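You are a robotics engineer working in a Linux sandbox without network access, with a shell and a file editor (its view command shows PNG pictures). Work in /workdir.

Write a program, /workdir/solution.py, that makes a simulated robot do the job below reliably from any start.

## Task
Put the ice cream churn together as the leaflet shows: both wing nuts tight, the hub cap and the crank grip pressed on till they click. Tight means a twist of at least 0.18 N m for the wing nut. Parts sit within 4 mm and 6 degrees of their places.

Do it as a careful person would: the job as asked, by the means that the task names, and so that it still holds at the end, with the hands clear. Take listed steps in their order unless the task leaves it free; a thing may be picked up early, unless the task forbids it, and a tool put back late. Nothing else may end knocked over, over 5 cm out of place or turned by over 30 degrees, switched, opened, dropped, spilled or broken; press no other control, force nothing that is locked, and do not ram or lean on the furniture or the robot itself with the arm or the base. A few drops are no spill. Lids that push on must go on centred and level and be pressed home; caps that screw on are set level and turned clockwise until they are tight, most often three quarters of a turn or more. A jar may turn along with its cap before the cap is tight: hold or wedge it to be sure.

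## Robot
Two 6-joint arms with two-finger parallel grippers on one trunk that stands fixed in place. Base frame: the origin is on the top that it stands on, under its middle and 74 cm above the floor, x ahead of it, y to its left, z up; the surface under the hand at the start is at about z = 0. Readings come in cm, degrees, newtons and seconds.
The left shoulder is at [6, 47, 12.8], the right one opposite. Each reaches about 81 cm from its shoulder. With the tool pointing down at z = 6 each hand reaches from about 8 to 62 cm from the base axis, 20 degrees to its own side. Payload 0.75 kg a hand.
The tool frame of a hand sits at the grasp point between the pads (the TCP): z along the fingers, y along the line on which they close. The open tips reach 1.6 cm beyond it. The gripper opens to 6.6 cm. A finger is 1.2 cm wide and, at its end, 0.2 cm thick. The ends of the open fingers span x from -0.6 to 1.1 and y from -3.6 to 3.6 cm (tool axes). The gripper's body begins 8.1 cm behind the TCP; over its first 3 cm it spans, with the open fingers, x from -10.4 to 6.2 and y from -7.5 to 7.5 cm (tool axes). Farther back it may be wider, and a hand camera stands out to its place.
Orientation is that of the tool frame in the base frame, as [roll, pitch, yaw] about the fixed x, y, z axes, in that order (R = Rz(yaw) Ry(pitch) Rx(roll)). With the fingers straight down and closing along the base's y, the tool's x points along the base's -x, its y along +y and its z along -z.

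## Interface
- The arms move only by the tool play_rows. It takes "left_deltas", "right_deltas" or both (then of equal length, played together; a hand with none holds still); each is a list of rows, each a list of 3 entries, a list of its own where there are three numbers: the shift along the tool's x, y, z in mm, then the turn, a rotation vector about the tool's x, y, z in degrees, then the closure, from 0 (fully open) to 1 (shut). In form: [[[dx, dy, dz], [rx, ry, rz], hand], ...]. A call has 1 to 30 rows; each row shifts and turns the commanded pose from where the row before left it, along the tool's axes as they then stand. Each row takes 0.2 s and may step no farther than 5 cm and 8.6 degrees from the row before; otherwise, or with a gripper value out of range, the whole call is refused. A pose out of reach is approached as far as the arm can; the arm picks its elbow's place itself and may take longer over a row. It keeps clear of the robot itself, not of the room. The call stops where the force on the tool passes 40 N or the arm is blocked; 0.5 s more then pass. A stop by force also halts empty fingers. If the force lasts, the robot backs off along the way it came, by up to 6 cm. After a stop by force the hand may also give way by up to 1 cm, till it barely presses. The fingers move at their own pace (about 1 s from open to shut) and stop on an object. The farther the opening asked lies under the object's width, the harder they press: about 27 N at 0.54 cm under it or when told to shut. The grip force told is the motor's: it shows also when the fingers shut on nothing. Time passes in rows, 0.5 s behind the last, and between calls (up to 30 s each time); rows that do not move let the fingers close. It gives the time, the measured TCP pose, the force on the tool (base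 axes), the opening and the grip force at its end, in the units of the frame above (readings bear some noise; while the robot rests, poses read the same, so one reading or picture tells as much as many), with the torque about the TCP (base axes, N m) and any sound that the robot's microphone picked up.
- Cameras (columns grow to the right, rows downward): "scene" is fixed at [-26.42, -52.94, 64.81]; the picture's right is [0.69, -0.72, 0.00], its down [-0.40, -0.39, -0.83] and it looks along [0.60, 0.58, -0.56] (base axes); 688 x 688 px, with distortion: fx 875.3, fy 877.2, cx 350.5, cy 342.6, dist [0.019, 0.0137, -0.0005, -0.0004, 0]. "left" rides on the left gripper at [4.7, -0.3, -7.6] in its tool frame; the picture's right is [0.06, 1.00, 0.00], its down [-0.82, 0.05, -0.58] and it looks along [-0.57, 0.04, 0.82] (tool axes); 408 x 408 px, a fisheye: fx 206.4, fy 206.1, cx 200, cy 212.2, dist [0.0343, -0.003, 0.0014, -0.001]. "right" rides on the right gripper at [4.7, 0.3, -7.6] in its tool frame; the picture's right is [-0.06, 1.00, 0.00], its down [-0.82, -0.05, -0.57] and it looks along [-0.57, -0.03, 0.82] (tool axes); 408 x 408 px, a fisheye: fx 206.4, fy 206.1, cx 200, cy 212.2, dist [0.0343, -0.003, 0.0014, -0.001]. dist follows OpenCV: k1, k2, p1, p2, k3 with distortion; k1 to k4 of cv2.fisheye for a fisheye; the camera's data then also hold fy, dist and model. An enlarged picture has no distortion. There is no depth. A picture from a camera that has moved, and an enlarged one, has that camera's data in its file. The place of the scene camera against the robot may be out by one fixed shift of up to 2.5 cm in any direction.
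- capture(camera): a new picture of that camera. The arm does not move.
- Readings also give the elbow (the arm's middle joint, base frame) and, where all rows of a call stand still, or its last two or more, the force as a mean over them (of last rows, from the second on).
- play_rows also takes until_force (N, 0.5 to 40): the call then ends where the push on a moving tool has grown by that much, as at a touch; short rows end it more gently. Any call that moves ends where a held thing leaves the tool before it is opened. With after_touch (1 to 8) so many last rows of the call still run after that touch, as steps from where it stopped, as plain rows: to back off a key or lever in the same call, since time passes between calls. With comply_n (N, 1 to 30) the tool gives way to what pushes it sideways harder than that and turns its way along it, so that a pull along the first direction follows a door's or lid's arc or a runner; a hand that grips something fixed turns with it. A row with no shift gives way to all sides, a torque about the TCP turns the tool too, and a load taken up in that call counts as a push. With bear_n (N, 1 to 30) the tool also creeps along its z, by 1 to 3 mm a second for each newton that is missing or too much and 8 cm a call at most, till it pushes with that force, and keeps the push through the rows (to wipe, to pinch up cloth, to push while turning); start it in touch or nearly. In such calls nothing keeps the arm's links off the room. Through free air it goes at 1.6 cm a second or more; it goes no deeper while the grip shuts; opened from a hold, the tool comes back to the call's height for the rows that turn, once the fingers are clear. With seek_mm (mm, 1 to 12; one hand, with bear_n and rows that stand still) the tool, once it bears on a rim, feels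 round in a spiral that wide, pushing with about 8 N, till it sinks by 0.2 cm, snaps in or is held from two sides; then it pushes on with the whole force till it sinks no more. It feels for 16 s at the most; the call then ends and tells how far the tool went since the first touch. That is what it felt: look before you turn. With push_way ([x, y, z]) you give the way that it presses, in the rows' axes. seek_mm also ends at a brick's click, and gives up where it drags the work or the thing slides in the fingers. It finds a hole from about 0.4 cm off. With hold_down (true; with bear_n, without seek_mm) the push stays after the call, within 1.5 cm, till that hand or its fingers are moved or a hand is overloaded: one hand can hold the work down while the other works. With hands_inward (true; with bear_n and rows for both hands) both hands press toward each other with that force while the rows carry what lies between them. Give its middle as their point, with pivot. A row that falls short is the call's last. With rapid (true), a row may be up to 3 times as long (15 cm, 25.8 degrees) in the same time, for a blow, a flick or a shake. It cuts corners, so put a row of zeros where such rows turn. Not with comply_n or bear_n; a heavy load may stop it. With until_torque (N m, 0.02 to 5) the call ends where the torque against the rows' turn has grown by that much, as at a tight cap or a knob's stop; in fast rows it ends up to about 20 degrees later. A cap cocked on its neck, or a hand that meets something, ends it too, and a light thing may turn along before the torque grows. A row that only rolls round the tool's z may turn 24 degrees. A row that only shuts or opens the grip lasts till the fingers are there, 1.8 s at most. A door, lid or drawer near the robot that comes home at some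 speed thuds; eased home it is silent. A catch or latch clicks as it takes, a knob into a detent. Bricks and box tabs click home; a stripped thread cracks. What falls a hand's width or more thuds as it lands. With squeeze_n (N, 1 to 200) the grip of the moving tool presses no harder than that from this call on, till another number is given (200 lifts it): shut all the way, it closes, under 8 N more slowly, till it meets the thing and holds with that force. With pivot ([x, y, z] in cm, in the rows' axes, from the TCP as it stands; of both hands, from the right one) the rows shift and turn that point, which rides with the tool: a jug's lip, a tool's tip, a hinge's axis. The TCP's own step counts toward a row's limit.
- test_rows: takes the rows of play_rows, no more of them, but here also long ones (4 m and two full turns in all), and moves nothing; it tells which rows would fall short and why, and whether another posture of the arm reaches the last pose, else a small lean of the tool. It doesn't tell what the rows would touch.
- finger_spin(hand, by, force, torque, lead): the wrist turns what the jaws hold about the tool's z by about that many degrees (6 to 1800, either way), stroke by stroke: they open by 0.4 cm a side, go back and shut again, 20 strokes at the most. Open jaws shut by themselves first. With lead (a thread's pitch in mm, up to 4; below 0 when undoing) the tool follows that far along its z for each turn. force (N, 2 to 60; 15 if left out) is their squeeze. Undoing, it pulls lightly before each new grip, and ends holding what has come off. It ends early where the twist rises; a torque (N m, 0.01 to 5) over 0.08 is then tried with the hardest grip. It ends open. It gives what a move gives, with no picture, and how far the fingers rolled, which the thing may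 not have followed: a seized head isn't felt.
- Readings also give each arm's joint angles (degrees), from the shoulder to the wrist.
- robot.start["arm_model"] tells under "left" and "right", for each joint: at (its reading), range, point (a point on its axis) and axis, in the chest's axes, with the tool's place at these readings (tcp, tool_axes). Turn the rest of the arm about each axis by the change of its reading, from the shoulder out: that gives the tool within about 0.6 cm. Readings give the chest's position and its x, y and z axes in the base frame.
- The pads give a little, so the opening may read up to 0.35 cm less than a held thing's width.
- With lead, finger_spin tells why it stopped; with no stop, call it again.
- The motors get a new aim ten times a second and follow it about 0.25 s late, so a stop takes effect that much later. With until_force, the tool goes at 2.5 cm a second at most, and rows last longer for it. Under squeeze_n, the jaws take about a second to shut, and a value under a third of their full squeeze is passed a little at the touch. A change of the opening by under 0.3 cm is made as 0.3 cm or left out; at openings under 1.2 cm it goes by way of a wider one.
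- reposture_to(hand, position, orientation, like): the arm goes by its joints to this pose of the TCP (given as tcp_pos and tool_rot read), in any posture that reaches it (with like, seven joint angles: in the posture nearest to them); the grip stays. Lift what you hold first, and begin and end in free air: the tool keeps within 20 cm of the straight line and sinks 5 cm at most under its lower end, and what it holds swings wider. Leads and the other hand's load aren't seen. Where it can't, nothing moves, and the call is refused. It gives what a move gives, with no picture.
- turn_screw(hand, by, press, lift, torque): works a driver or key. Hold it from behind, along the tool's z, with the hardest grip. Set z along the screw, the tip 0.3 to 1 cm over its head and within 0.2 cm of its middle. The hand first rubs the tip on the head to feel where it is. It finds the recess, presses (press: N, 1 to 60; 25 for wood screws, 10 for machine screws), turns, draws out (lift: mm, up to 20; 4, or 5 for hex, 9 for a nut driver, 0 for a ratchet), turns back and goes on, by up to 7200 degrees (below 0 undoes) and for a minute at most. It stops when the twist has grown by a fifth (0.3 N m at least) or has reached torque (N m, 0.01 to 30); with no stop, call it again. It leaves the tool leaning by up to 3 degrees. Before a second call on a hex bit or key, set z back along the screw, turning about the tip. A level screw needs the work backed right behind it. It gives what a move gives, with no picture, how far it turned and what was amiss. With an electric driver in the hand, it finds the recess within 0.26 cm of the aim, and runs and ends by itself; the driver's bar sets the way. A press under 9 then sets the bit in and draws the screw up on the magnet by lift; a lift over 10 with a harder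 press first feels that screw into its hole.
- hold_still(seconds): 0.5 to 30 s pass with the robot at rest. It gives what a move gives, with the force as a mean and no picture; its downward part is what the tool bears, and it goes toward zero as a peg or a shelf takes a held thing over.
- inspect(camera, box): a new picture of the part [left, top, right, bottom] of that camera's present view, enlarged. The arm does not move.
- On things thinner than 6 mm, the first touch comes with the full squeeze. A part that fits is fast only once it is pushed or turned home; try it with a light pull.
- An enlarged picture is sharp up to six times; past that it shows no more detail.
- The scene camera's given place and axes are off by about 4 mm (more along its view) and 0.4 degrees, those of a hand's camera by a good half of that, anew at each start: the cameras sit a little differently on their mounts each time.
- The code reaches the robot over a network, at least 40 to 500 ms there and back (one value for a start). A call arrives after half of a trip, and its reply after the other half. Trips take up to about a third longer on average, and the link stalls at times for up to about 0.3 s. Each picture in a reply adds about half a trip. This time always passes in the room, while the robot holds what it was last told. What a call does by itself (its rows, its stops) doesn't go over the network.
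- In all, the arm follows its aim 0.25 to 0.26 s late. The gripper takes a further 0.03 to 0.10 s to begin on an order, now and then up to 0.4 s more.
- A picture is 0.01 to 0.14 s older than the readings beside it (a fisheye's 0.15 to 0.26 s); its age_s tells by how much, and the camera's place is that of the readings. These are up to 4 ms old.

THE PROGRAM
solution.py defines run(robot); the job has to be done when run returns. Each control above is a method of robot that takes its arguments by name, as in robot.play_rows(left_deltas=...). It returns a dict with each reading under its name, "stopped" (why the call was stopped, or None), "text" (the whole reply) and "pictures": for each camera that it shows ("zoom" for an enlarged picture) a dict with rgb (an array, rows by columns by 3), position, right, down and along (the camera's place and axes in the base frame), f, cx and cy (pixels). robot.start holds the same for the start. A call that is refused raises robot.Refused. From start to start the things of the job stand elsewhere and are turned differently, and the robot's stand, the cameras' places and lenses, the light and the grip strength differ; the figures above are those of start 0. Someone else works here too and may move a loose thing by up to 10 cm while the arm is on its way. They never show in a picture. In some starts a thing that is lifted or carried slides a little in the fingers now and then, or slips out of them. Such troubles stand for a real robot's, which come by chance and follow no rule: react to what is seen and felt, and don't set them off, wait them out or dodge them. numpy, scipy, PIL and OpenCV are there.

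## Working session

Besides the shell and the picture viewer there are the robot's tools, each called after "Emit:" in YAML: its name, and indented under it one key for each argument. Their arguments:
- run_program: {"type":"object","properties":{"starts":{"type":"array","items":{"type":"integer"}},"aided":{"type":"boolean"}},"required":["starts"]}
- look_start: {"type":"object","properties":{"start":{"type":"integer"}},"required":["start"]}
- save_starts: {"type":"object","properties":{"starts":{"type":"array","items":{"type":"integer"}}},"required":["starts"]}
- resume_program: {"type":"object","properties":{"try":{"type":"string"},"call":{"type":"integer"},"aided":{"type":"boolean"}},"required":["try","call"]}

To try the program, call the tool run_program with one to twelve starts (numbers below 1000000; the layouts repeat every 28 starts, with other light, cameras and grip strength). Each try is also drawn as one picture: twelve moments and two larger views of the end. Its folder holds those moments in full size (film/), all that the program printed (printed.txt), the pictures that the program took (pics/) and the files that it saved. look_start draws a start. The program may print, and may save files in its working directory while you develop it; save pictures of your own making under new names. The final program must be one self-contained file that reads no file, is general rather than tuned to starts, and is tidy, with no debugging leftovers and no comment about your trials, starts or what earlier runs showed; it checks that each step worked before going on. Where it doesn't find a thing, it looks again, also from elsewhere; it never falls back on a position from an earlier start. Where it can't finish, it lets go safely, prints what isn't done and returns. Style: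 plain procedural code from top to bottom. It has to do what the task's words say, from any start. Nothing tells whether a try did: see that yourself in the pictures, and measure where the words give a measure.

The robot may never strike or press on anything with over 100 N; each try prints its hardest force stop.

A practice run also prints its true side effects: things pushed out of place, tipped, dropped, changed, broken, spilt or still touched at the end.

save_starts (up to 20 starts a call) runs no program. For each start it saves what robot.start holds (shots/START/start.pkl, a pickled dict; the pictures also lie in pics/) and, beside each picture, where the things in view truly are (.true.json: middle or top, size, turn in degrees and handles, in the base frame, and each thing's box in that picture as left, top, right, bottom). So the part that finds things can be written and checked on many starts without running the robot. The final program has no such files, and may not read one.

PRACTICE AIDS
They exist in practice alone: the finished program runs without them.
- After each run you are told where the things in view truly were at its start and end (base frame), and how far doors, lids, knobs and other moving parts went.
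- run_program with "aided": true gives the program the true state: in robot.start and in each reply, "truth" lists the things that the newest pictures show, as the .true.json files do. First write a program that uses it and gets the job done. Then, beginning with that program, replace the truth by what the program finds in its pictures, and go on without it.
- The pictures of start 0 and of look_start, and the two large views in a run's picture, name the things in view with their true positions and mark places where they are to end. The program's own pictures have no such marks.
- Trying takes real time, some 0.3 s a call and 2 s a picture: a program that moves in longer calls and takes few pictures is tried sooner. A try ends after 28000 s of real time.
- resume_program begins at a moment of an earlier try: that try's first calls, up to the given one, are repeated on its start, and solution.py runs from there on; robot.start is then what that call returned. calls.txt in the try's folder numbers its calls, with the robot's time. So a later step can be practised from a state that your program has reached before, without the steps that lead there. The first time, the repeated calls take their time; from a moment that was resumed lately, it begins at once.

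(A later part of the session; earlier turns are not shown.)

```bash
cd /workdir; cat parts/g_search.py
```

```text
# ---------------------------------------------------------------- finding things

CELL, MIDDLE = 0.4, np.array([25.0, 0, 0])
TABLE = np.stack(np.broadcast_arrays(np.arange(0, 80, CELL)[:, None], np.arange(-72, 96, CELL), 0.5), -1)
BALL = unit(np.vstack([level(circle(1, n=8), z) for z in (-0.9, 0, 0.9)])) * 1.05
LARGE = ('tub', 'block', 'bridge', 'can', 'dasher')
# Bounds on the brightness, redness and yellowness of the small parts, against the table's.
COLOURS = {'lid': ((-0.2, -0.26, -0.38), (1, -0.03, -0.03)), 'bush': ((-2, -0.25, 0.2), (1, 0.4, 2)),
           'nut': ((-1, -0.4, -0.7), (2, -0.04, -0.12)), 'crank': ((-2, 0.05, -0.45), (0.3, 2, 0.5)),
           'cap': ((-3, -0.3, -0.6), (-0.4, 0.03, -0.05)), 'grip': ((-0.6, -0.04, -0.06), (0.3, 0.22, 0.35))}
# Places of the tool from which the hands' cameras between them see all of the table.
STATIONS = (*[('left', x, y) for x, y in ((26, 14), (41, 18), (18, 22), (14, 30), (45, 36), (30, 50), (45, 56), (22, 66), (38, 70), (10, 70))],
            *[('right', x, y) for x, y in ((18, -8), (33, -11), (41, -17), (30, -24), (14, -26), (18, -34), (45, -30), (44, -46), (22, -54))])


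def cells_behind(eye, points):
    """The rows and columns of the table's cells that lie behind points, as seen from the eye."""
    shadow = eye + (points - eye) * eye[2] / np.maximum(eye[2] - points[..., 2:], 1)
    return ((shadow - TABLE[0, 0])[..., :2] / CELL).round().astype(np.int32)


def table_in_sight(picture):
    """Which cells of the table lie open to the camera?"""
    camera = picture['camera']
    covers = [apply(T, np.vstack([level(slab(hx + 0.7, hy + 0.7, r + 0.7, x), z) for z in (z0, z1 + 0.4)]))
              for T, (x, hx, hy, r, z0, z1) in obstacles()]
    for hand in HANDS:
        T = place_of(hand)
        covers += [apply(T, np.vstack(finger_rings(arms[hand]['opening'], side, fat=0.25))) for side in (1, -1)]
        if camera != hand + ' camera':
            balls = np.vstack([carried(T, HAND_BALLS), arm_balls(hand, arms[hand]['joints'])])
            covers += [ball[:3] + BALL * (ball[3] + 0.5) for ball in balls]
    hidden = np.zeros(TABLE.shape[:2], np.uint8)
    for points in covers:
        cv2.fillConvexPoly(hidden, cv2.convexHull(cells_behind(place_of(camera)[:3, 3], points)[:, ::-1].copy()), 1)
    return (hidden == 0) & in_view(picture, apply(inv(place_of(camera)), TABLE))


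def on_cells(picture, layer):
    """A layer of the picture, laid out on the table's cells."""
    u = pixels(picture, apply(inv(place_of(picture['camera'])), TABLE)).astype(np.float32)
    return cv2.remap(layer, u, None, cv2.INTER_LINEAR)


def paper_map(picture):
    """The camera's place and, for each cell, whether it looks like paper (1) or like the table (-1)."""
    cells, yellow = table_in_sight(picture), on_cells(picture, np.log(smooth(picture)) @ TONES[:, 2])
    wood = np.median(yellow[cells & (TABLE[..., 0] < 45) & (np.abs(TABLE[..., 1]) < 45)])
    return place_of(picture['camera'])[:3, 3], np.pad(np.clip((wood - yellow - 0.15) / 0.1, -1, 1) * cells, 1)


def place_leaflet(maps):
    """Finds the foot of the leaflet, which faces the robot, in the paper maps of several pictures."""
    across, up = [a.ravel() for a in np.meshgrid(np.arange(-24.5, 25), np.arange(-3.5, 4))]
    points = np.stack([across, np.where(up > 0, up * np.cos(rad(LEAFLET_SLOPE)), up), np.maximum(up, 0) * np.sin(rad(LEAFLET_SLOPE))], 1)
    inside = (np.abs(across) < 21) & (up > 0)
    places = np.stack(np.meshgrid(np.arange(38, 66, 0.7), np.arange(-35, 45, 1.0), 0), -1).reshape(-1, 3)
    best = -np.inf, None
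    for yaw in np.arange(-102, -77, 2):
        votes = 0
        for eye, paper in maps:
            cells = np.clip(cells_behind(eye, places[:, None] + apply(rz(yaw), points)) + 1, 0, np.array(paper.shape) - 1)
            seen = paper[cells[..., 0], cells[..., 1]]
            votes = votes + np.where(inside, seen, -2 * np.maximum(seen, 0)).sum(1)
        best = max(best, (votes.max(), shift(places[votes.argmax()]) @ rz(yaw)), key=lambda pair: pair[0])
    assume('leaflet', None, best[1], 0, 0)


def spots(picture, apart):
    """Places on the open table, within reach and off any sheet of paper, where edges of several directions meet; the plainest first."""
    sheets = cv2.GaussianBlur(paper_map(picture)[1][1:-1, 1:-1], (0, 0), 5 / CELL) > 0.6
    cells = table_in_sight(picture) & (cv2.distanceTransform(1 - sheets.astype(np.uint8), cv2.DIST_L2, 3) * CELL > 5)
    cells &= np.minimum(*[norm(TABLE - SHOULDER[hand]) for hand in HANDS]) < 70
    maps = np.array([cv2.GaussianBlur(on_cells(picture, layer) * cells, (0, 0), 0.9 / CELL) for layer in edge_maps(picture, 1)])
    strength = np.sqrt(maps * np.roll(maps, 6, 0)).mean(0) * cells
    found = []
    while strength.max() > 0.16:
        found.append(TABLE.reshape(-1, 3)[strength.argmax()])
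        strength[norm(TABLE - found[-1]) < apart] = 0
    return found


def sight(picture, name):
    """The room as the camera saw it, and what may hide the named thing. The picture keeps them once they are asked for."""
    if ('sight', name) not in picture:
        picture['sight', name] = inv(place_of(picture['camera'])), blockers_in(picture['camera'], name)
    return picture['sight', name]


def matches_at(picture, view, T, P, D, offsets, shrink):
    """How well the edge points of a thing at the pose T match the shrunk picture, for each of many shifts in the room."""
    maps = edge_maps(picture, shrink)
    bins = np.round(heading(edge_pixels(picture, view @ T, P, D)[1]) / 15).astype(int) % 12
    u = (pixels(picture, (apply(view @ T, P) + (offsets @ view[:3, :3].T)[:, None]).astype(np.float32)) + 0.5) / shrink
    inside = ((u > 0) & (u < maps.shape[1])).all(-1)
    u = u.astype(int) * inside[..., None]
    return np.where(inside, maps[bins, u[..., 1], u[..., 0]], 0.3).mean(1)


def guesses(picture, name, centre, reach):
    """Tries a thing's outline, however it may rest, at all places within reach of a point. Gives matches and poses.
    The crank and the large things are sought on their sides only once they have been lost."""
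    shape, view = MESHES[kind(name)], inv(place_of(picture['camera']))
    scale = picture['f'] / norm(apply(view, centre))
    shrink = int(np.clip(scale * shape['radius'] / 13, 1, 8))
    step = 1.7 * shrink / scale
    offsets = np.stack(np.meshgrid(*[np.arange(-reach, reach + step, step)] * 2, [0]), -1).reshape(-1, 3)
    found = []
    for rest in RESTS[kind(name)][:1 if name in (*LARGE, 'crank') and name not in last_places else None]:
        period = 360 if on_its_side(rest) else SYMMETRY[kind(name)]
        for yaw in np.arange(0, period, min(deg(2 * step / shape['radius']), 15)):
            T = shift(centre * (1, 1, 0)) @ rz(yaw) @ rest
            P, D = outline(picture, shape, view @ T, most=60)
            if len(P) >= 6:
                match = matches_at(picture, view, T, P, D, offsets, shrink)
                found.append((match.max(), shift(offsets[match.argmax()]) @ T))
    return found


def colour_fits(picture, name, T):
    """Has the picture the part's colour at this pose?"""
    if kind(name) not in COLOURS:
        return True
    shape, T = MESHES[kind(name)], inv(place_of(picture['camera'])) @ T
    corners = pixels(picture, apply(T, shape['points'])).clip(-2000, 2000).round().astype(np.int32)
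    mask = np.zeros(picture['rgb'].shape[:2], np.uint8)
    for face in shape['faces']:
        cv2.fillConvexPoly(mask, corners[face], 1)
    apart, tones = cv2.distanceTransform(1 - mask, cv2.DIST_L2, 3), np.log(smooth(picture)) @ TONES
    colour = np.median(tones[apart == 0], 0) - np.median(tones[(apart > 0) & (apart < 0.6 * np.sqrt(mask.sum()) + 2)], 0)
    return (colour > COLOURS[kind(name)][0]).all() and (colour < COLOURS[kind(name)][1]).all()


def refined(picture, name, T, distrust=0.08):
    """Fits a guess closely. Gives the share of its edges met, less something if it is hidden or upside down, and its pose."""
    shape, (view, blockers) = MESHES[kind(name)], sight(picture, name)
    A = spread(view @ shift(apply(T, shape['middle'])), (0.3, 0.3, 0.7), (2, 2, 5))
    if on_its_side(T):
        A = np.linalg.cholesky(A @ A.T + np.outer(*[spread(view @ T, 0, 12)[:, 5]] * 2))
    y, _, score = fine_fit(picture, shape, view @ T, A, blockers, np.zeros(6), 3)
    T = twist(A @ y) @ view @ T
    shown = len(outline(picture, shape, T, *blockers, most=400)[0]) / max(len(outline(picture, shape, T, most=400)[0]), 1)
    if not score or (distrust and not in_view(picture, apply(T, shape['middle']))):
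        return 0, inv(view) @ T
    unlikely = lean(inv(view) @ T) > (150 if name in last_places else 110)
    return (score + FAINT.get(name, 0) / 2) * min(0.55 + 0.6 * shown, 1) - distrust * unlikely, inv(view) @ T


def best_guess(picture, name, centres, reach):
    """The best of a few unlike guesses, closely fitted."""
    tried = []
    for match, T in sorted((guess for centre in centres for guess in guesses(picture, name, centre, reach)), key=lambda guess: -guess[0]):
        if match > 0.45 and len(tried) < 5 and all(norm((T - U)[:3, 3]) > 2 or norm(turn_of(inv(T) @ U)) > 25 for U in tried):
            tried.append(T)
    fits = sorted((refined(picture, name, T) for T in tried), key=lambda fit: -fit[0])
    return next((fit for fit in fits if fit[0] > MATCH and colour_fits(picture, name, fit[1])), (0, None))


def jolted(pictures, name, T, length, angle):
    """Turns a guess at random and then shifts it to where it matches the pictures best. Gives the match and the pose.
    One picture does not tell the distance, so the thing is then taken to touch the table."""
    shape, grounded = MESHES[kind(name)], len(pictures) == 1
    middle = shift(apply(T, shape['middle']))
    T = middle @ turn(chance.normal(0, angle * chance.random(), 3)) @ inv(middle) @ T
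    T = on_table(name, T) if grounded else T
    offsets, match = chance.normal(0, length, (300, 3)) * chance.random((300, 1)) * (1, 1, not grounded), np.zeros(300)
    for picture in pictures:
        view, blockers = sight(picture, name)
        P, D = outline(picture, shape, view @ T, *blockers, most=70)
        shrink = int(np.clip(picture['f'] / norm((view @ T)[:3, 3]) * length / 5, 1, 8))
        match += matches_at(picture, view, T, P, D, offsets, shrink) if len(P) > 12 else 0.3
    return match.max() / len(pictures), shift(offsets[match.argmax()]) @ T


def scattered(name, middle, reach, count):
    """Random poses of a part round a point, with any of its sides up."""
    turns = rz(chance.uniform(0, 360, count)) @ rx(chance.integers(4, size=count) * 90) @ rz(45 * (name == 'dasher') * chance.integers(2, size=count))
    return shift(middle + chance.uniform(-1, 1, (count, 3)) * reach) @ turns @ shift(-MESHES[kind(name)]['middle'])


def free_fit(pictures, name, poses):
    """Finds a part that may lie any way, by jolting many guesses less and less and keeping the best that are unlike."""
    for length, angle, tries, kept in ((2, 25, 3, 40), (1.2, 14, 8, 20), (0.7, 8, 15, 12), (0.4, 5, 15, 8), (0.25, 3, 15, 6)):
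        fits = [max((jolted(pictures, name, T, length, angle) for _ in range(tries)), key=lambda fit: fit[0]) for T in poses]
        poses = []
        for _, T in sorted(fits, key=lambda fit: -fit[0]):
            if len(poses) < kept and all(norm((T - U)[:3, 3]) > 0.6 or lean(inv(T) @ U) > 10 for U in poses):
                poses.append(T)
    return max(((np.mean([refined(picture, name, T)[0] for picture in pictures]), T) for T in poses), key=lambda fit: fit[0])


def recognise(picture, names, centre):
    """Which of the named things lies near this point in an enlarged picture? It is then measured and believed."""
    if picture is None:
        return None
    names = {kind(name): name for name in reversed(names)}.values()
    score, T, name = max((best_guess(picture, name, [centre], 2.5) + (name,) for name in names), key=lambda fit: fit[0])
    say('  recognise', picture['camera'], centre, name, '%.2f' % score); debug_picture(picture, name, T)
    if score < MATCH + 0.09 - FAINT.get(name, 0) / 3:
        return None
    if picture['camera'] == 'scene' and sum(sort == kind(name) and norm(place - T[:3, 3]) < 3 for sort, place in mistakes) > 1:
        return None
    saved = snapshot()
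    assume_resting(name, settled(name, T), 3, 10)
    if (measure(picture, name) or 0) < MATCH:
        return go_back(saved)
    return name


def missing(names=('tub', 'block') + PARTS):
    return [name for name in names if name not in frames]


def find_large(robot, camera, picture, name):
    score, T = best_guess(picture, name, spots(picture, 10), 8)
    if score:
        middle = apply(T, MESHES[name]['middle'])
        recognise(shoot(robot, camera, middle, 1.25 * MESHES[name]['radius']), [name], middle)


def find_askew(robot, camera, name, spot):
    """Looks round a spot for a fallen part that may lie any way, or lean on something."""
    radius = MESHES[kind(name)]['radius']
    for reach in (radius, 0):
        picture = shoot(robot, camera, spot, 3 + radius + 0.7 * reach)
        if picture is None:
            return
        score, T = free_fit([picture], name, scattered(name, spot, 0.7 * reach, 300))
        say('  askew?', camera, spot, name, '%.2f' % score, lean(T)); debug_picture(picture, name, T)
        if score < (MATCH if reach else 0.68) or not colour_fits(picture, name, T):
            return
        spot = apply(T, MESHES[kind(name)]['middle'])
    assume(name, None, T, 0.4, 4, shift(MESHES[kind(name)]['middle']))


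def search(robot, camera, near, askew):
    """Looks for the missing things in a camera's view: the large by their outlines, the small spot by spot.
    Those named as askew are sought in any attitude at the first few spots."""
    picture = shoot(robot, camera)
    study(picture, landmarks())
    for name in missing(LARGE):
        find_large(robot, camera, picture, name)
    for spot in sorted(spots(picture, 3.5), key=lambda spot: norm((spot - near)[:2]))[:18]:
        small = [name for name in missing() if name not in LARGE]
        if small and table_in_sight(picture)[tuple(cells_behind(spot, spot))]:
            recognise(shoot(robot, camera, spot, 5.5), small, spot)
    for name in askew:
        for spot in sorted(spots(picture, 3 + MESHES[kind(name)]['radius'])[:8], key=lambda spot: norm((spot - near)[:2]))[:3]:
            if name not in frames:
                find_askew(robot, camera, name, spot)


def go_to_station(robot, hand, place, bearing):
    """Takes a hand to a place above the table, to look down from there. It stays where it is if there is no way."""
    park(robot, other_hand(hand))
    set_opening(robot, hand, FULL_OPENING)
    goal = np.clip(joints_for(hand, shift(*place[:2], 27) @ pointing(bearing, 0))[0], JOINT_LOW, JOINT_HIGH)
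    if route(hand, goal, 1.5):
        travel(robot, hand, goal)


def find(robot, names, near, askew=()):
    """Looks for things with the scene camera and then, station by station, with the hands, never twice from quite the same place.
    Gives whether it found them."""
    park_both(robot)
    search(robot, 'scene', near, askew)
    for hand, x, y in sorted(STATIONS, key=lambda station: norm(station[1:] - near[:2])):
        if missing(names):
            go_to_station(robot, hand, (x, y) + chance.uniform(-2, 2, 2), heading((x, y, 0) - SHOULDER[hand]) / 2 + chance.uniform(-10, 10))
            search(robot, hand, near, askew)
    return not missing(names)


def gauge_arm(robot, hand):
    """Learns an arm's errors from two looks at the tub, before it comes close to anything."""
    way = (place_of('tub')[:3, 3] - SHOULDER[hand]) * (1, 1, 0)
    for swing in (0, 60):
        go_to_station(robot, hand, SHOULDER[hand] + unit(way) * min(norm(way) - 2 - swing / 15, 38), heading(way) - swing * np.sign(way[1]))
        study(shoot(robot, hand), ['tub'])
        study(shoot(robot, hand), landmarks())


def survey(robot):
    """Places the cameras, the tub and the leaflet, and then the parts."""
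    first = {hand: dict(robot.start['pictures'][hand], camera=hand + ' camera') for hand in HANDS}
    find_large(robot, 'scene', dict(robot.start['pictures']['scene'], camera='scene'), 'tub')
    for hand in HANDS:
        study(first[hand], [hand + ' fingers', 'tub'])
    maps = [paper_map(first[hand]) for hand in HANDS if 'tub' in frames and doubt('tub', hand + ' camera') < 0.5]
    maps.append(paper_map(dict(robot.start['pictures']['scene'], camera='scene')))
    park_both(robot)
    place_leaflet(maps + [paper_map(shoot(robot, 'scene'))] * 2)
    if 'tub' in frames or find(robot, ['tub'], MIDDLE):
        for hand in HANDS:
            gauge_arm(robot, hand)
        find(robot, PARTS + ('block',), MIDDLE)
```

```bash
cd /workdir; cat parts/h_skills.py
```

```text
# ---------------------------------------------------------------- taking and setting down

def middle_of(name):
    return apply(place_of(name), MESHES[kind(name)]['middle'])


def landmarks(name=None):
    """Things besides the named one that help to place the cameras."""
    return [other for other in ('tub', 'block', 'bridge', 'crank')
            if other in frames and other != name and frames[other]['parent'] not in HANDS]


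def watch_load(robot, hand, name):
    """Measures how a part sits in the fingers, between which it may have slid or swung. Gives whether it was seen."""
    if look(robot, hand, [name], apply(place_of(hand), (PAD_X, 0, 1)), 3.5)[name] >= MATCH:
        return True
    pads, down = grip_point(name), unit(place_of(hand)[2, :3] * (-1, 0, -1))
    slides = [pads @ ry(angle) @ shift(way * down) @ inv(pads) for angle in range(-40, 41, 10) for way in np.arange(0, 4, 0.5)]
    radius = 2 + MESHES[kind(name)]['radius']
    return any(catch_up(shoot(robot, camera, middle_of(name), radius), name, slides, 0.4, (4, 4, 10), pads) for camera in (hand, 'scene'))


def check_hold(robot, hand, name):
    """Makes sure that a part is still held about as it was."""
    pads = grip_point(name)
    if not watch_load(robot, hand, name) or norm((grip_point(name) - pads)[:3, 3]) > 1:
        raise Setback('the %s has slid in the fingers' % name)


def check_ends(robot, hand, name):
    """The two ends of some round parts look much alike. Makes sure that the part does not lie end for end."""
    middle, T, scores = MESHES[name]['middle'], place_of(name), [(0, 0)]
    flip = shift(middle) @ rx(180) @ shift(-middle)
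    for camera in (hand, 'scene'):
        for end in (0, 2):
            picture = shoot(robot, camera, apply(T, middle * end), 3.5)
            if picture is not None:
                scores.append([refined(picture, name, U, 0)[0] for U in (T, T @ flip)])
                say('  ends', camera, end, scores[-1]); debug_picture(picture, name, T)
    as_believed, flipped = np.transpose(scores)
    if flipped.sum() > as_believed.sum() + 0.06 and flipped.max() > MATCH:
        relabel(name, flip)
        raise Setback('the %s lies the other way round' % name)


def lose(robot, hand, name):
    """A part is not where it was thought to be; if it has fallen, it may lean. It is looked for close by, or else forgotten."""
    middle = middle_of(name)
    slack = ((1, 1, 0.4), 8) if name in last_places else ((1, 1, 0.05), (0.3, 0.3, 8))
    if not catch_up(shoot(robot, hand), name, [np.eye(4)], *slack, inv(place_of(name)) @ shift(middle)):
        forget(name)
        if kind(name) not in LARGE and middle[2] < 5:
            recognise(shoot(robot, hand, middle, 5), [name], middle * (1, 1, 0) + (0, 0, 0.5))
    raise Setback('the %s is not as it was' % name)


def take(robot, name, hand, same, grasp, width, anyhow):
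    """Grips a part, lifts it and measures how it sits in the fingers."""
    def tool(back):
        T = levelled(name) @ grasp
        lowest = height_of(carried(T, finger_points(width)))
        to_table = lowest < 0.08 or (kind(name) == 'nut' and lean(place_of(name)) > 45 and lowest < 1)
        return T @ shift(0, 0, to_table * (lowest - 0.08) / -T[2, 2] - back)

    relabel(name, same)
    park(robot, other_hand(hand))
    set_opening(robot, hand, opening_for(width, 2.2))
    travel(robot, hand, joints_for(hand, tool(BACK_OFF))[0])
    for back in (BACK_OFF, 2.5):
        settle(robot, hand, tool(back), 0.4)
        score = look(robot, hand, [name, *landmarks(name)], apply(tool(0), (PAD_X, 0, 1)), 3.5, back > 3)[name]
        if back > 3 and name in ('can', 'bush', 'cap') and (name in last_places or lean(place_of(name)) > 45):
            check_ends(robot, hand, name)
        if score < 0.5:
            lose(robot, hand, name)
        set_opening(robot, hand, opening_for(width, 1.3))
    settle(robot, hand, tool(0.6), 0.12)
    if wing_down(name):
        sink(robot, hand, lambda height: shift(0, 0, height) @ tool(0), 0.4)
        go_straight(robot, hand, place_of(hand))
    else:
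        settle(robot, hand, tool(0), 0.12, tries=2)
    if norm(miss(hand, tool(0))) > 0.6:
        loosen(name, (0.5, 0.5, 0.5), 5)
        raise Setback('the hand does not get to the %s' % name)
    set_opening(robot, hand, 0)
    if not (0.5 if anyhow else width - 0.6) < arms[hand]['opening'] < width + 0.3:
        forget(name)
        raise Setback('the fingers missed the %s' % name)
    anchor = apply(inv(place_of(hand)) @ tool(0), (PAD_X, 0, 1))
    attach(name, hand)
    assume(name, hand, shift(0, -anchor[1], 0) @ frames[name]['pose'], (0.2, 0.04, 0.2), (2, 4, 3), inv(frames[name]['pose']) @ shift(anchor))
    if anyhow:
        loosen(name, 0.3, (3, 3, 20), grip_point(name))
    elif kind(name) == 'nut':
        loosen(name, 0, (0, 0, 10))
    _, _, seat, entry, _, _ = SEATS[kind(name)]
    lowest = height_of(carried(place_of(name), skin(name)))
    if lowest > 1.5 and 10 < lean(place_of(name)) < 50:
        go_straight(robot, hand, shift(0, 0, 0.5) @ leaning(place_of(name), 0) @ inv(frames[name]['pose']))
    # A part that reaches into the zone round the arm's foot would catch there as it rises.
    inside = 1.0 - foot_gap(hand, arms[hand]['joints'], carried(frames[name]['pose'], skin(name)))
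    if inside > 0:
        retreat(robot, hand, min(inside, 3) * unit((middle_of(name) - SHOULDER[hand]) * (1, 1, 0)) + (0, 0, 0.7))
    retreat(robot, hand, (0, 0, LIFT if lowest < 1.5 else max(seat + entry + 2 - lowest, 1)))
    say('  held', arms[hand]['opening'])
    check_hold(robot, hand, name)


def setting_costs(hand, name, poses, rise):
    """The cost of setting a part down in each of these poses, as it is now held."""
    tools = poses @ inv(frames[name]['pose'])
    costs = pose_costs(hand, tools, rise, opening_for(arms[hand]['opening'], 1.1), obstacles([name]), 0.7)
    return costs + np.abs(joints_for(hand, tools)[0] - arms[hand]['joints'])[:, 5] / 400


def choose_pose(hand, name, poses, rise):
    costs = setting_costs(hand, name, poses, rise)
    if not np.isfinite(costs.min()):
        raise Setback('the %s cannot be set down as it is held' % name)
    return costs.argmin()


def let_go(robot, hand, name, parent):
    go_straight(robot, hand, place_of(hand))
    attach(name, parent)
    loosen(name, 0.15, 2)
    set_opening(robot, hand, opening_for(arms[hand]['opening'], 1.3))
    retreat(robot, hand, -BACK_OFF * place_of(hand)[:3, 2])


def sink(robot, hand, tool, height):
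    """Lowers the hand along tool(height) in short steps until something stops it. Gives the height reached."""
    pushes = []
    while height > -0.5:
        height = max(height - 0.6, -0.05) if height > 0.1 else height - 0.25
        pushes.append(go_straight(robot, hand, tool(height), 0.3)[hand + '_mean force'][2])
        lag = miss(hand, tool(height))[2]
        say('   sink %.2f' % height, miss(hand, tool(height)), pushes[-1])
        if lag > (0.3 if height > 0 else 0.15) or (height < 0 and pushes[-1] > pushes[0] + 9):
            break
    return height + lag


def set_down(robot, hand, name, poses):
    """Sets a held part on the table in one of these poses."""
    def tool(height):
        return shift(0, 0, height) @ goal @ inv(frames[name]['pose'])

    goal = poses[choose_pose(hand, name, poses, LIFT)]
    travel(robot, hand, joints_for(hand, tool(LIFT))[0])
    if watch_load(robot, hand, name):
        settle(robot, hand, tool(1.5), 0.3)
        look(robot, hand, [name, *landmarks(name)], middle_of(name), 3.5)
        settle(robot, hand, tool(0.6), 0.2)
        sink(robot, hand, tool, 0.6)
    else:
        sink(robot, hand, tool, LIFT)
    let_go(robot, hand, name, None)
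    assume_resting(name, settled(name, place_of(name)), 0.4, 10)
    look(robot, hand, [name, *landmarks(name)], middle_of(name), 3.5)


# ---------------------------------------------------------------- putting parts on the tub

# For each kind: what it is first centred on and what at last, the height of its seat in the tub's frame,
# the height above that at which it enters, how true it must be there, and how high it may stay when let go.
SEATS = {'can': ('tub', 'tub', 1.8, 8.0, 0.3, 0.3), 'dasher': ('can', 'can', 2.18, 11.2, 0.12, 0.3),
         'lid': ('dasher', 'can', 12.74, 7.4, 0.12, 0.3), 'bridge': ('tub', 'tub', 15.62, 4.5, 0.2, 0.3),
         'bush': ('dasher', 'bridge', 15.8, 4.35, 0.12, 0.6), 'nut': ('tub', 'tub', 17.35, 0.2, 0.06, 0.33),
         'crank': ('dasher', 'dasher', 17.8, 2.35, 0.08, 0.45), 'cap': ('dasher', 'dasher', 19.3, 0.85, 0.08, 0.45),
         'grip': ('crank', 'crank', 18.5, 2.05, 0.08, 0.7)}
# Where a part does not go in, the loose one beneath it may have been knocked askew and is looked for anew.
BENEATH = {'dasher': 'can', 'lid': 'dasher', 'bridge': 'lid', 'bush': 'bridge', 'cap': 'crank'}


def fitted():
    return [name for name in PARTS if name in frames and frames[name]['parent'] == 'tub']


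def seats_for(name, centre):
    """The poses in the tub's frame that a part may take, centred on another part."""
    sort, height = kind(name), SEATS[kind(name)][2]
    if sort == 'nut':
        taken = [frames[other]['pose'][0, 3] for other in fitted() if kind(other) == 'nut' and other != name]
        return np.vstack([shift(x, 0, height) @ equal_frames('bush') for x in (STUD_X, -STUD_X) if all(x * t < 0 for t in taken)])
    T = inv(place_of('tub')) @ place_of(centre)
    if sort == 'grip':
        return T @ shift(CRANK_THROW, 0, 0.7) @ equal_frames(name)
    x, y, _ = apply(T, (0, 0, {'can': 11.5, 'dasher': 17.5}.get(centre, 0)))
    return shift(x, y, height) @ (rz(np.array([0, 180])) if sort == 'crank' else equal_frames(name))


def off_seat(name):
    """A part's pose as seen from the nearest of its seats."""
    offs = inv(seats_for(name, SEATS[kind(name)][1])) @ inv(place_of('tub')) @ place_of(name)
    return min(offs, key=lambda T: norm(T[:3, 3]) + norm(turn_of(T)) / 100)


def watch_tub(robot):
    """Measures the tub with the scene camera, allowing for a push. If it has been moved far, finds it anew."""
    loosen('tub', (0.25, 0.25, 0), (0, 0, 2))
    picture = shoot(robot, 'scene', middle_of('tub'), 13)
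    plain = study(picture, ['tub']).get('tub')
    if plain is None:
        return
    pushed = measure(picture, 'tub', max(plain, MATCH) + 0.04, ('tub', (1.3, 1.3, 0), (0, 0, 9))) or 0
    if pushed > plain + 0.04: say('  tub pushed', plain, pushed)  # dev
    if plain < MATCH and pushed < MATCH + 0.04:
        picture = shoot(robot, 'scene', middle_of('tub'), 24)
        score, T = best_guess(picture, 'tub', [middle_of('tub')], 11)
        say('  tub anew', score)
        if score > MATCH + 0.05:
            T = max(T @ equal_frames('tub'), key=lambda U: U[:3, 0] @ place_of('tub')[:3, 0])
            assume_resting('tub', settled('tub', T), 1.5, 5)
            measure(picture, 'tub')


def crank_axis(name):
    """The upright axis that the crank swings round, in a part's frame."""
    return inv(place_of(name)) @ shift(place_of('crank')[:3, 3])


def follow_crank(picture, name):
    """Finds the crank, or the grip on it, anew if it has swung round. Gives how well it then matches."""
    axis = crank_axis(name)
    return catch_up(picture, name, axis @ rz(np.arange(0, 360, 7.5)) @ inv(axis), (0.05, 0.05, 0.1), (1, 1, 5), axis)


def look_at_churn(robot, hand, name, height=0.0):
    """Measures a part together with the tub and the parts that show on it. Gives how well the part matched."""
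    watch_tub(robot)
    for other in fitted():
        loose = other in ('dasher', 'crank', 'bridge')
        loosen(other, (0.03, 0.03, 0.02), (0.1, 0.1, 2) if loose else 0.1)
    shown = [other for other in fitted() if other not in ('can', 'lid') or 'bridge' not in fitted()]
    pointer = 'grip' if 'grip' in fitted() else 'crank'
    if pointer == 'grip':
        loosen('grip', 0, (0, 0, 2), crank_axis('grip'))
    scores = look(robot, hand, sorted({name, *landmarks(), *shown}), apply(place_of(name), (0, 0, height)), 3.5)
    for camera in (hand, 'scene'):
        if pointer in fitted() and scores[pointer] < MATCH:
            scores[pointer] = follow_crank(shoot(robot, camera, place_of('crank')[:3, 3] + (0, 0, 1.5), 8), pointer)
    if pointer == 'grip':
        # On its pin, the grip shows better than the crank itself where that points.
        hub = frames['crank']['pose'][:3, 3]
        throw = (frames['grip']['pose'][:3, 3] - hub) * (1, 1, 0)
        if abs(norm(throw) - CRANK_THROW) < 0.6:
            assume('crank', 'tub', shift(hub) @ rz(heading(throw)) @ ry(2.5), 0.02, 0.3)
    return scores[name]


def shows(robot, hand, name):
    """Is a part on the churn to be seen about where it is believed to be?"""
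    height = MESHES[kind(name)]['points'][:, 2].max() - 0.8
    if look_at_churn(robot, hand, name, height) >= MATCH:
        return True
    loosen(name, (0.25, 0.25, 0.7), 6)
    find_turn(shoot(robot, hand, middle_of(name), 3.5), name)
    return look_at_churn(robot, hand, name, height) >= MATCH


def seated(name):
    off = off_seat(name)
    say('  seated?', name, off[:3, 3], 'lean %.1f' % lean(off), 'turn %.1f' % heading(off[:3, 0]))
    return norm(off[:2, 3]) < 0.6 and off[2, 3] < SEATS[kind(name)][5] + 0.2 and lean(off) < 12


def confirm(robot, hand, name):
    """Makes sure that a part is on its seat. One that has clicked is never taken for lost or loose."""
    if not shows(robot, hand, name):
        if name not in latched:
            forget(name)
        raise Setback('the %s is not to be seen on its seat' % name)
    if not seated(name) and name not in latched:
        attach(name, None)
        raise Setback('the %s is not on its seat' % name)


def line_up(robot, hand, tool, height, within, points):
    """Comes down to just above a height in small steps, anew until the points on the tool arrive true."""
    for last in (False, False, True):
        for above in (0.9, 0.6, 0.35):
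            step_to(robot, hand, tool(height + above), 0.5)
        say('   lined', miss(hand, tool(height + 0.35), points))
        if last or norm(miss(hand, tool(height + 0.35), points)[:2]) < within:
            return
        step_to(robot, hand, tool(height + 1.3), 0.5)


def feel_round(robot, hand, tool, height, radius, swing):
    """Rubs a part that has caught on an edge round in a spiral, out and back, with a light push."""
    t = np.linspace(0, 1, 28)
    r = radius * np.minimum((t / 0.75) ** 0.7, (1 - t) / 0.25)
    way = [tool(height - 0.05, shift(x, y, 0) @ rz(a)) for x, y, a in zip(r * np.cos(22 * t), r * np.sin(22 * t), swing * np.sin(9.4 * t))]
    follow(robot, hand, [joints_for(hand, T)[0] for T in way], (0, 0, -4))
    say('   felt round', height, '->', height + miss(hand, tool(height))[2])
    return height + miss(hand, tool(height))[2]


def push_down(robot, hand, forces):
    """Pushes straight down, harder and harder, until it clicks."""
    T, aim, push = place_of(hand), np.zeros(3), 0
    downward = joints_for(hand, shift(0, 0, -0.3) @ T)[0] - arms[hand]['joints']
    for force in forces:
        if 'click' in heard or push > 31:
            return
        aim = np.r_[np.clip(aim - 0.4 * miss(hand, T), -0.5, 0.5)[:2], min(miss(hand, T)[2], 0) - 0.05]
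        command = command_for(hand, joints_for(hand, shift(aim) @ T)[0], downward, (0, 0, -force))
        push = send(robot, hand, [command] * 3)[hand + '_mean force'][2]
        say('   press', force, miss(hand, T), push)


def put_on(robot, hand, name):
    """Carries a held part to the tub, lowers it to its seat and lets go."""
    def tool(height, nudge=np.eye(4)):
        entry, seat = seats_for(name, guide)[k], seats_for(name, base)[k]
        T = between(seat, entry, [np.clip((height - 1.1) / 0.6, 0, 1)])[0] @ shift(0, 0, height) @ nudge
        return place_of('tub') @ T @ inv(frames[name]['pose'])

    guide, base, _, height, within, highest = SEATS[kind(name)]
    watch_tub(robot)
    k = choose_pose(hand, name, place_of('tub') @ seats_for(name, base), height + 2)
    if name == 'bridge':
        # From right above, the bridge hides the tub from the hand's camera.
        beside = tool(height + 2) @ shift(0, np.array([8, -8]), 0)
        travel(robot, hand, joints_for(hand, beside[reach_room(hand, beside).argmax()])[0])
        look_at_churn(robot, hand, name)
    # The dasher can slide far down and still be held, so it arrives with more room under it.
    above = max(rise for rise in (2, 3, 4, 5) if rise == 2 or (name == 'dasher' and reach_room(hand, tool(height + rise)) > 1))
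    travel(robot, hand, joints_for(hand, tool(height + above))[0])
    if above > 2:
        check_hold(robot, hand, name)
    for _ in range(5):
        for _ in range(2):
            settle(robot, hand, tool(height + 1.2), 0.2, tries=3)
            if look_at_churn(robot, hand, name) < MATCH:
                check_hold(robot, hand, name)
            if norm(miss(hand, tool(height + 1.2))) < 0.3:
                break
        holes = [(STUD_X, 0, 0), (-STUD_X, 0, 0)] if name == 'bridge' else [(0, 0, 0)]
        line_up(robot, hand, tool, height, within, apply(frames[name]['pose'], holes))
        height, within = sink(robot, hand, tool, height + 0.35), 0.08
        if kind(name) == 'nut':
            look_at_churn(robot, hand, name)
            say('  nut held', off_seat(name)[:3, 3]); against_truth([name], 'tub')
            if norm(off_seat(name)[:2, 3]) < 0.17 and off_seat(name)[2, 3] < highest:
                break
            height = SEATS['nut'][3]
            step_to(robot, hand, shift(0, 0, 1.2) @ place_of(hand), 0.5)
            continue
        while height > highest:
            caught, height = height, feel_round(robot, hand, tool, height, 0.22, {'crank': 8, 'bridge': 1}.get(name, 0))
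            if height > caught - 0.2:
                break
            height = sink(robot, hand, tool, height)
        say('  stopped at', height); against_truth([name], 'tub')
        if height < highest:
            break
    else:
        if name in BENEATH:
            forget(BENEATH[name])
        raise Setback('the %s does not go in' % name)
    if name == 'bush':
        push_down(robot, hand, range(4, 23, 3))
    if name == 'crank':
        # A swing to either side, as wide as the square's play, lines the dasher up as well.
        follow(robot, hand, [joints_for(hand, tool(height + 0.05, rz(angle)))[0] for angle in (3, 5, 5, 5, 0, -5, -5, -5, -2, 0)])
    let_go(robot, hand, name, 'tub')
    if name == 'crank':
        loosen(name, 0, (0, 4, 0))
    confirm(robot, hand, name)


# ---------------------------------------------------------------- working with the fingertips

TIP_X = 0.4


def tip_at(point, stance, roll, back=0.0, x=TIP_X):
    """The tool's pose with its fingertips at a point; a stance is the bearing and the tilt of the tool."""
    return shift(point) @ pointing(*stance) @ rz(roll) @ shift(-x, 0, -1.6 - back)


def choose_stance(name, point, sweeps, opening):
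    """The hand, the stance and the first roll of the sweep that leave the most room."""
    options = [(hand, (heading(point - SHOULDER[hand]) + off, tilt), rolls) for hand in HANDS
               for tilt in (0, 6, 12, 18, 24) for off in range(-90, 91, 45) for rolls in sweeps]
    boxes, costs = obstacles([name]), []
    for hand, stance, rolls in options:
        ways = np.stack([tip_at(point, stance, rolls, back) for back in (0, 3)], 1)
        costs.append(awkwardness(hand, ways, opening, boxes).max() + (stance[1] / 12) ** 2 + norm(point - SHOULDER[hand]) / 40)
    if not np.isfinite(min(costs)):
        raise Setback('no hand gets at the %s' % name)
    hand, stance, rolls = options[np.argmin(costs)]
    return hand, stance, rolls[0]


def press_home(robot, name):
    """Presses a part from above with the shut fingers until it clicks."""
    def tool(height):
        return tip_at(apply(place_of(name), (0, 0, top)) + (0, 0, height), stance, roll)

    top = MESHES[name]['points'][:, 2].max()
    hand, stance, roll = choose_stance(name, apply(place_of(name), (0, 0, top)), np.array([[-90], [90]]), 0)
    say('stance', hand, stance, roll)
    park(robot, other_hand(hand))
    set_opening(robot, hand, 4.8)
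    travel(robot, hand, joints_for(hand, tool(3))[0])
    settle(robot, hand, tool(1.8), 0.2, tries=3)
    confirm(robot, hand, name)
    set_opening(robot, hand, 0.2)
    settle(robot, hand, tool(0.6), 0.1)
    sink(robot, hand, tool, 0.6)
    push_down(robot, hand, range(4, 43, 2))
    if 'click' in heard:
        latched.add(name)
    step_to(robot, hand, shift(0, 0, 1.0) @ place_of(hand), 0.3)
    retreat(robot, hand, (0, 0, 1.7))
    set_opening(robot, hand, 4.8)
    heard.clear()
    for other in {name, 'grip'} & set(fitted()):
        loosen(other, (0.2, 0.2, 0.4), 3)
    confirm(robot, hand, name)
    say('pressed', latched, off_seat(name)[:3, 3], frames[name]['pose'][:3, 3], lean(frames[name]['pose'])); against_truth([name, 'crank', 'grip'], 'tub')
    if name == 'cap' and 'grip' in latched and lean(frames['grip']['pose']) < 4.8:
        # A cap that was levered off may have sprung back by itself: it then bears the whole push and holds the crank level.
        latched.add(name)
    if name not in latched:
        raise Setback('the %s has not clicked' % name)


def trim_crank(robot):
    """Leads the crank by its grip until it lies along the bridge."""
    def tool(back):
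        return tip_at(apply(place_of('grip'), (0, 0, 2.2)), stance, roll, back)

    for _ in range(8):
        say('trim', heading(off_seat('crank')[:3, 0]))
        if abs(heading(off_seat('crank')[:3, 0])) < 2.5:
            return
        hand, stance, roll = choose_stance('grip', middle_of('grip'), np.arange(-90, 91, 15)[:, None], 4.2)
        park(robot, other_hand(hand))
        set_opening(robot, hand, 4.2)
        travel(robot, hand, joints_for(hand, tool(5))[0])
        settle(robot, hand, tool(3), 0.2, tries=3)
        confirm(robot, hand, 'grip')
        settle(robot, hand, tool(0), 0.1)
        set_opening(robot, hand, 2.3)
        swing, axis = rz(np.clip(-heading(off_seat('crank')[:3, 0]), -22, 22)), crank_axis('grip')
        relabel('grip', axis @ swing @ inv(axis))
        loosen('grip', (0.2, 0.2, 0.05), 1)
        settle(robot, hand, tool(0), 0.05, tries=3)
        set_opening(robot, hand, 4.2)
        retreat(robot, hand, -3 * place_of(hand)[:3, 2])
        confirm(robot, hand, 'grip')
        against_truth(['crank', 'dasher', 'tub'])
    if abs(heading(off_seat('crank')[:3, 0])) > 5:
        raise Setback('the crank does not stay along the bridge')


# The half-open fingers straddle a nut's hub and drive its wings like a fork.
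FORK_OPENING, CLEAR_OPENING, FORK_PLAY, STROKE = 2.15, 5.3, 43, 230
NUT_SEAT, PITCH, TIGHT = 16.8, 0.1, 0.32


def screw_down(robot, name):
    """Turns a nut that sits on its stud until it is tight: in swift strokes of the last joint while it runs free,
    then in short steps with both fingers bearing evenly on the wings."""
    def fork(roll, back=0.0, x=TIP_X):
        return tip_at(apply(place_of(name), (0, 0, 0.6 + stance[1] / 50)), stance, roll, back, x)

    def roll_of(frame):
        return heading((inv(fork(0)) @ place_of(frame))[:3, 0])

    def across():
        return first - 15 + (roll_of(name) - first + 15) % 180

    sweeps = np.array([[-145], [-115], [-85]]) + np.linspace(0, STROKE + 10, 9)
    hand, stance, first = choose_stance(name, apply(place_of(name), (0, 0, 0.9)), sweeps, CLEAR_OPENING)
    say('stance', hand, stance, first)
    park(robot, other_hand(hand))
    set_opening(robot, hand, CLEAR_OPENING)
    travel(robot, hand, joints_for(hand, fork(across(), 3))[0])
    settle(robot, hand, fork(across(), 1.3), 0.2, tries=3)
    confirm(robot, hand, name)
    free = True
    for stroke in range(28):
        free = free and frames[name]['pose'][2, 3] > NUT_SEAT + 0.15
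        begin, torque, x = across(), 0.0, 0 if free else TIP_X
        roll_by(robot, hand, begin - roll_of(hand), 22)
        settle(robot, hand, fork(begin, 0, x), 0.15, [(x, 0, 1.6)], tries=3)
        say('    fork', miss(hand, fork(begin, 0, x), [(x, 0, 1.6)]), 'free', free, 'begin %.0f' % begin)
        set_opening(robot, hand, FORK_OPENING)
        stopped = not free or roll_by(robot, hand, first + STROKE - begin, 20 if stroke else 9, until_torque=0.15)['stopped']
        while stopped and torque < TIGHT and roll_of(hand) < first + STROKE + (15 if torque > 0.1 else -5):
            step = max(np.clip((TIGHT - torque) / 0.016, 3, 18), begin + FORK_PLAY - 10 - roll_of(hand))
            reply = go_straight(robot, hand, fork(roll_of(hand) + step), 2.5)
            torque = -np.dot(reply[hand + '_torque'], place_of(hand)[:3, 2])
            if torque > 0.08: say('    more', roll_of(hand), torque)  # dev
        turned = max(roll_of(hand) - begin - FORK_PLAY, 0)
        relabel(name, shift(0, 0, -turned * PITCH / 360) @ rz(-turned))
        loosen(name, (0.01, 0.01, 0.02), (0.2, 0.2, 8))
        set_opening(robot, hand, CLEAR_OPENING)
        watch_tub(robot)
        picture = shoot(robot, hand, middle_of(name), 3.5)
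        study(picture, ['bridge'])
        was = place_of(name)  # dev
        find_turn(picture, name)
        if (study(picture, [name]).get(name) or 0) < MATCH:
            confirm(robot, hand, name)
        say('  nut z %.2f' % frames[name]['pose'][2, 3], 'coasted %.0f' % wrap(heading((inv(was) @ place_of(name))[:3, 0]), 180)); against_truth([name], 'tub')
        if torque >= TIGHT and frames[name]['pose'][2, 3] < NUT_SEAT + 0.25:
            return retreat(robot, hand, -4 * place_of(hand)[:3, 2])
    raise Setback('the %s does not get tight' % name)
```

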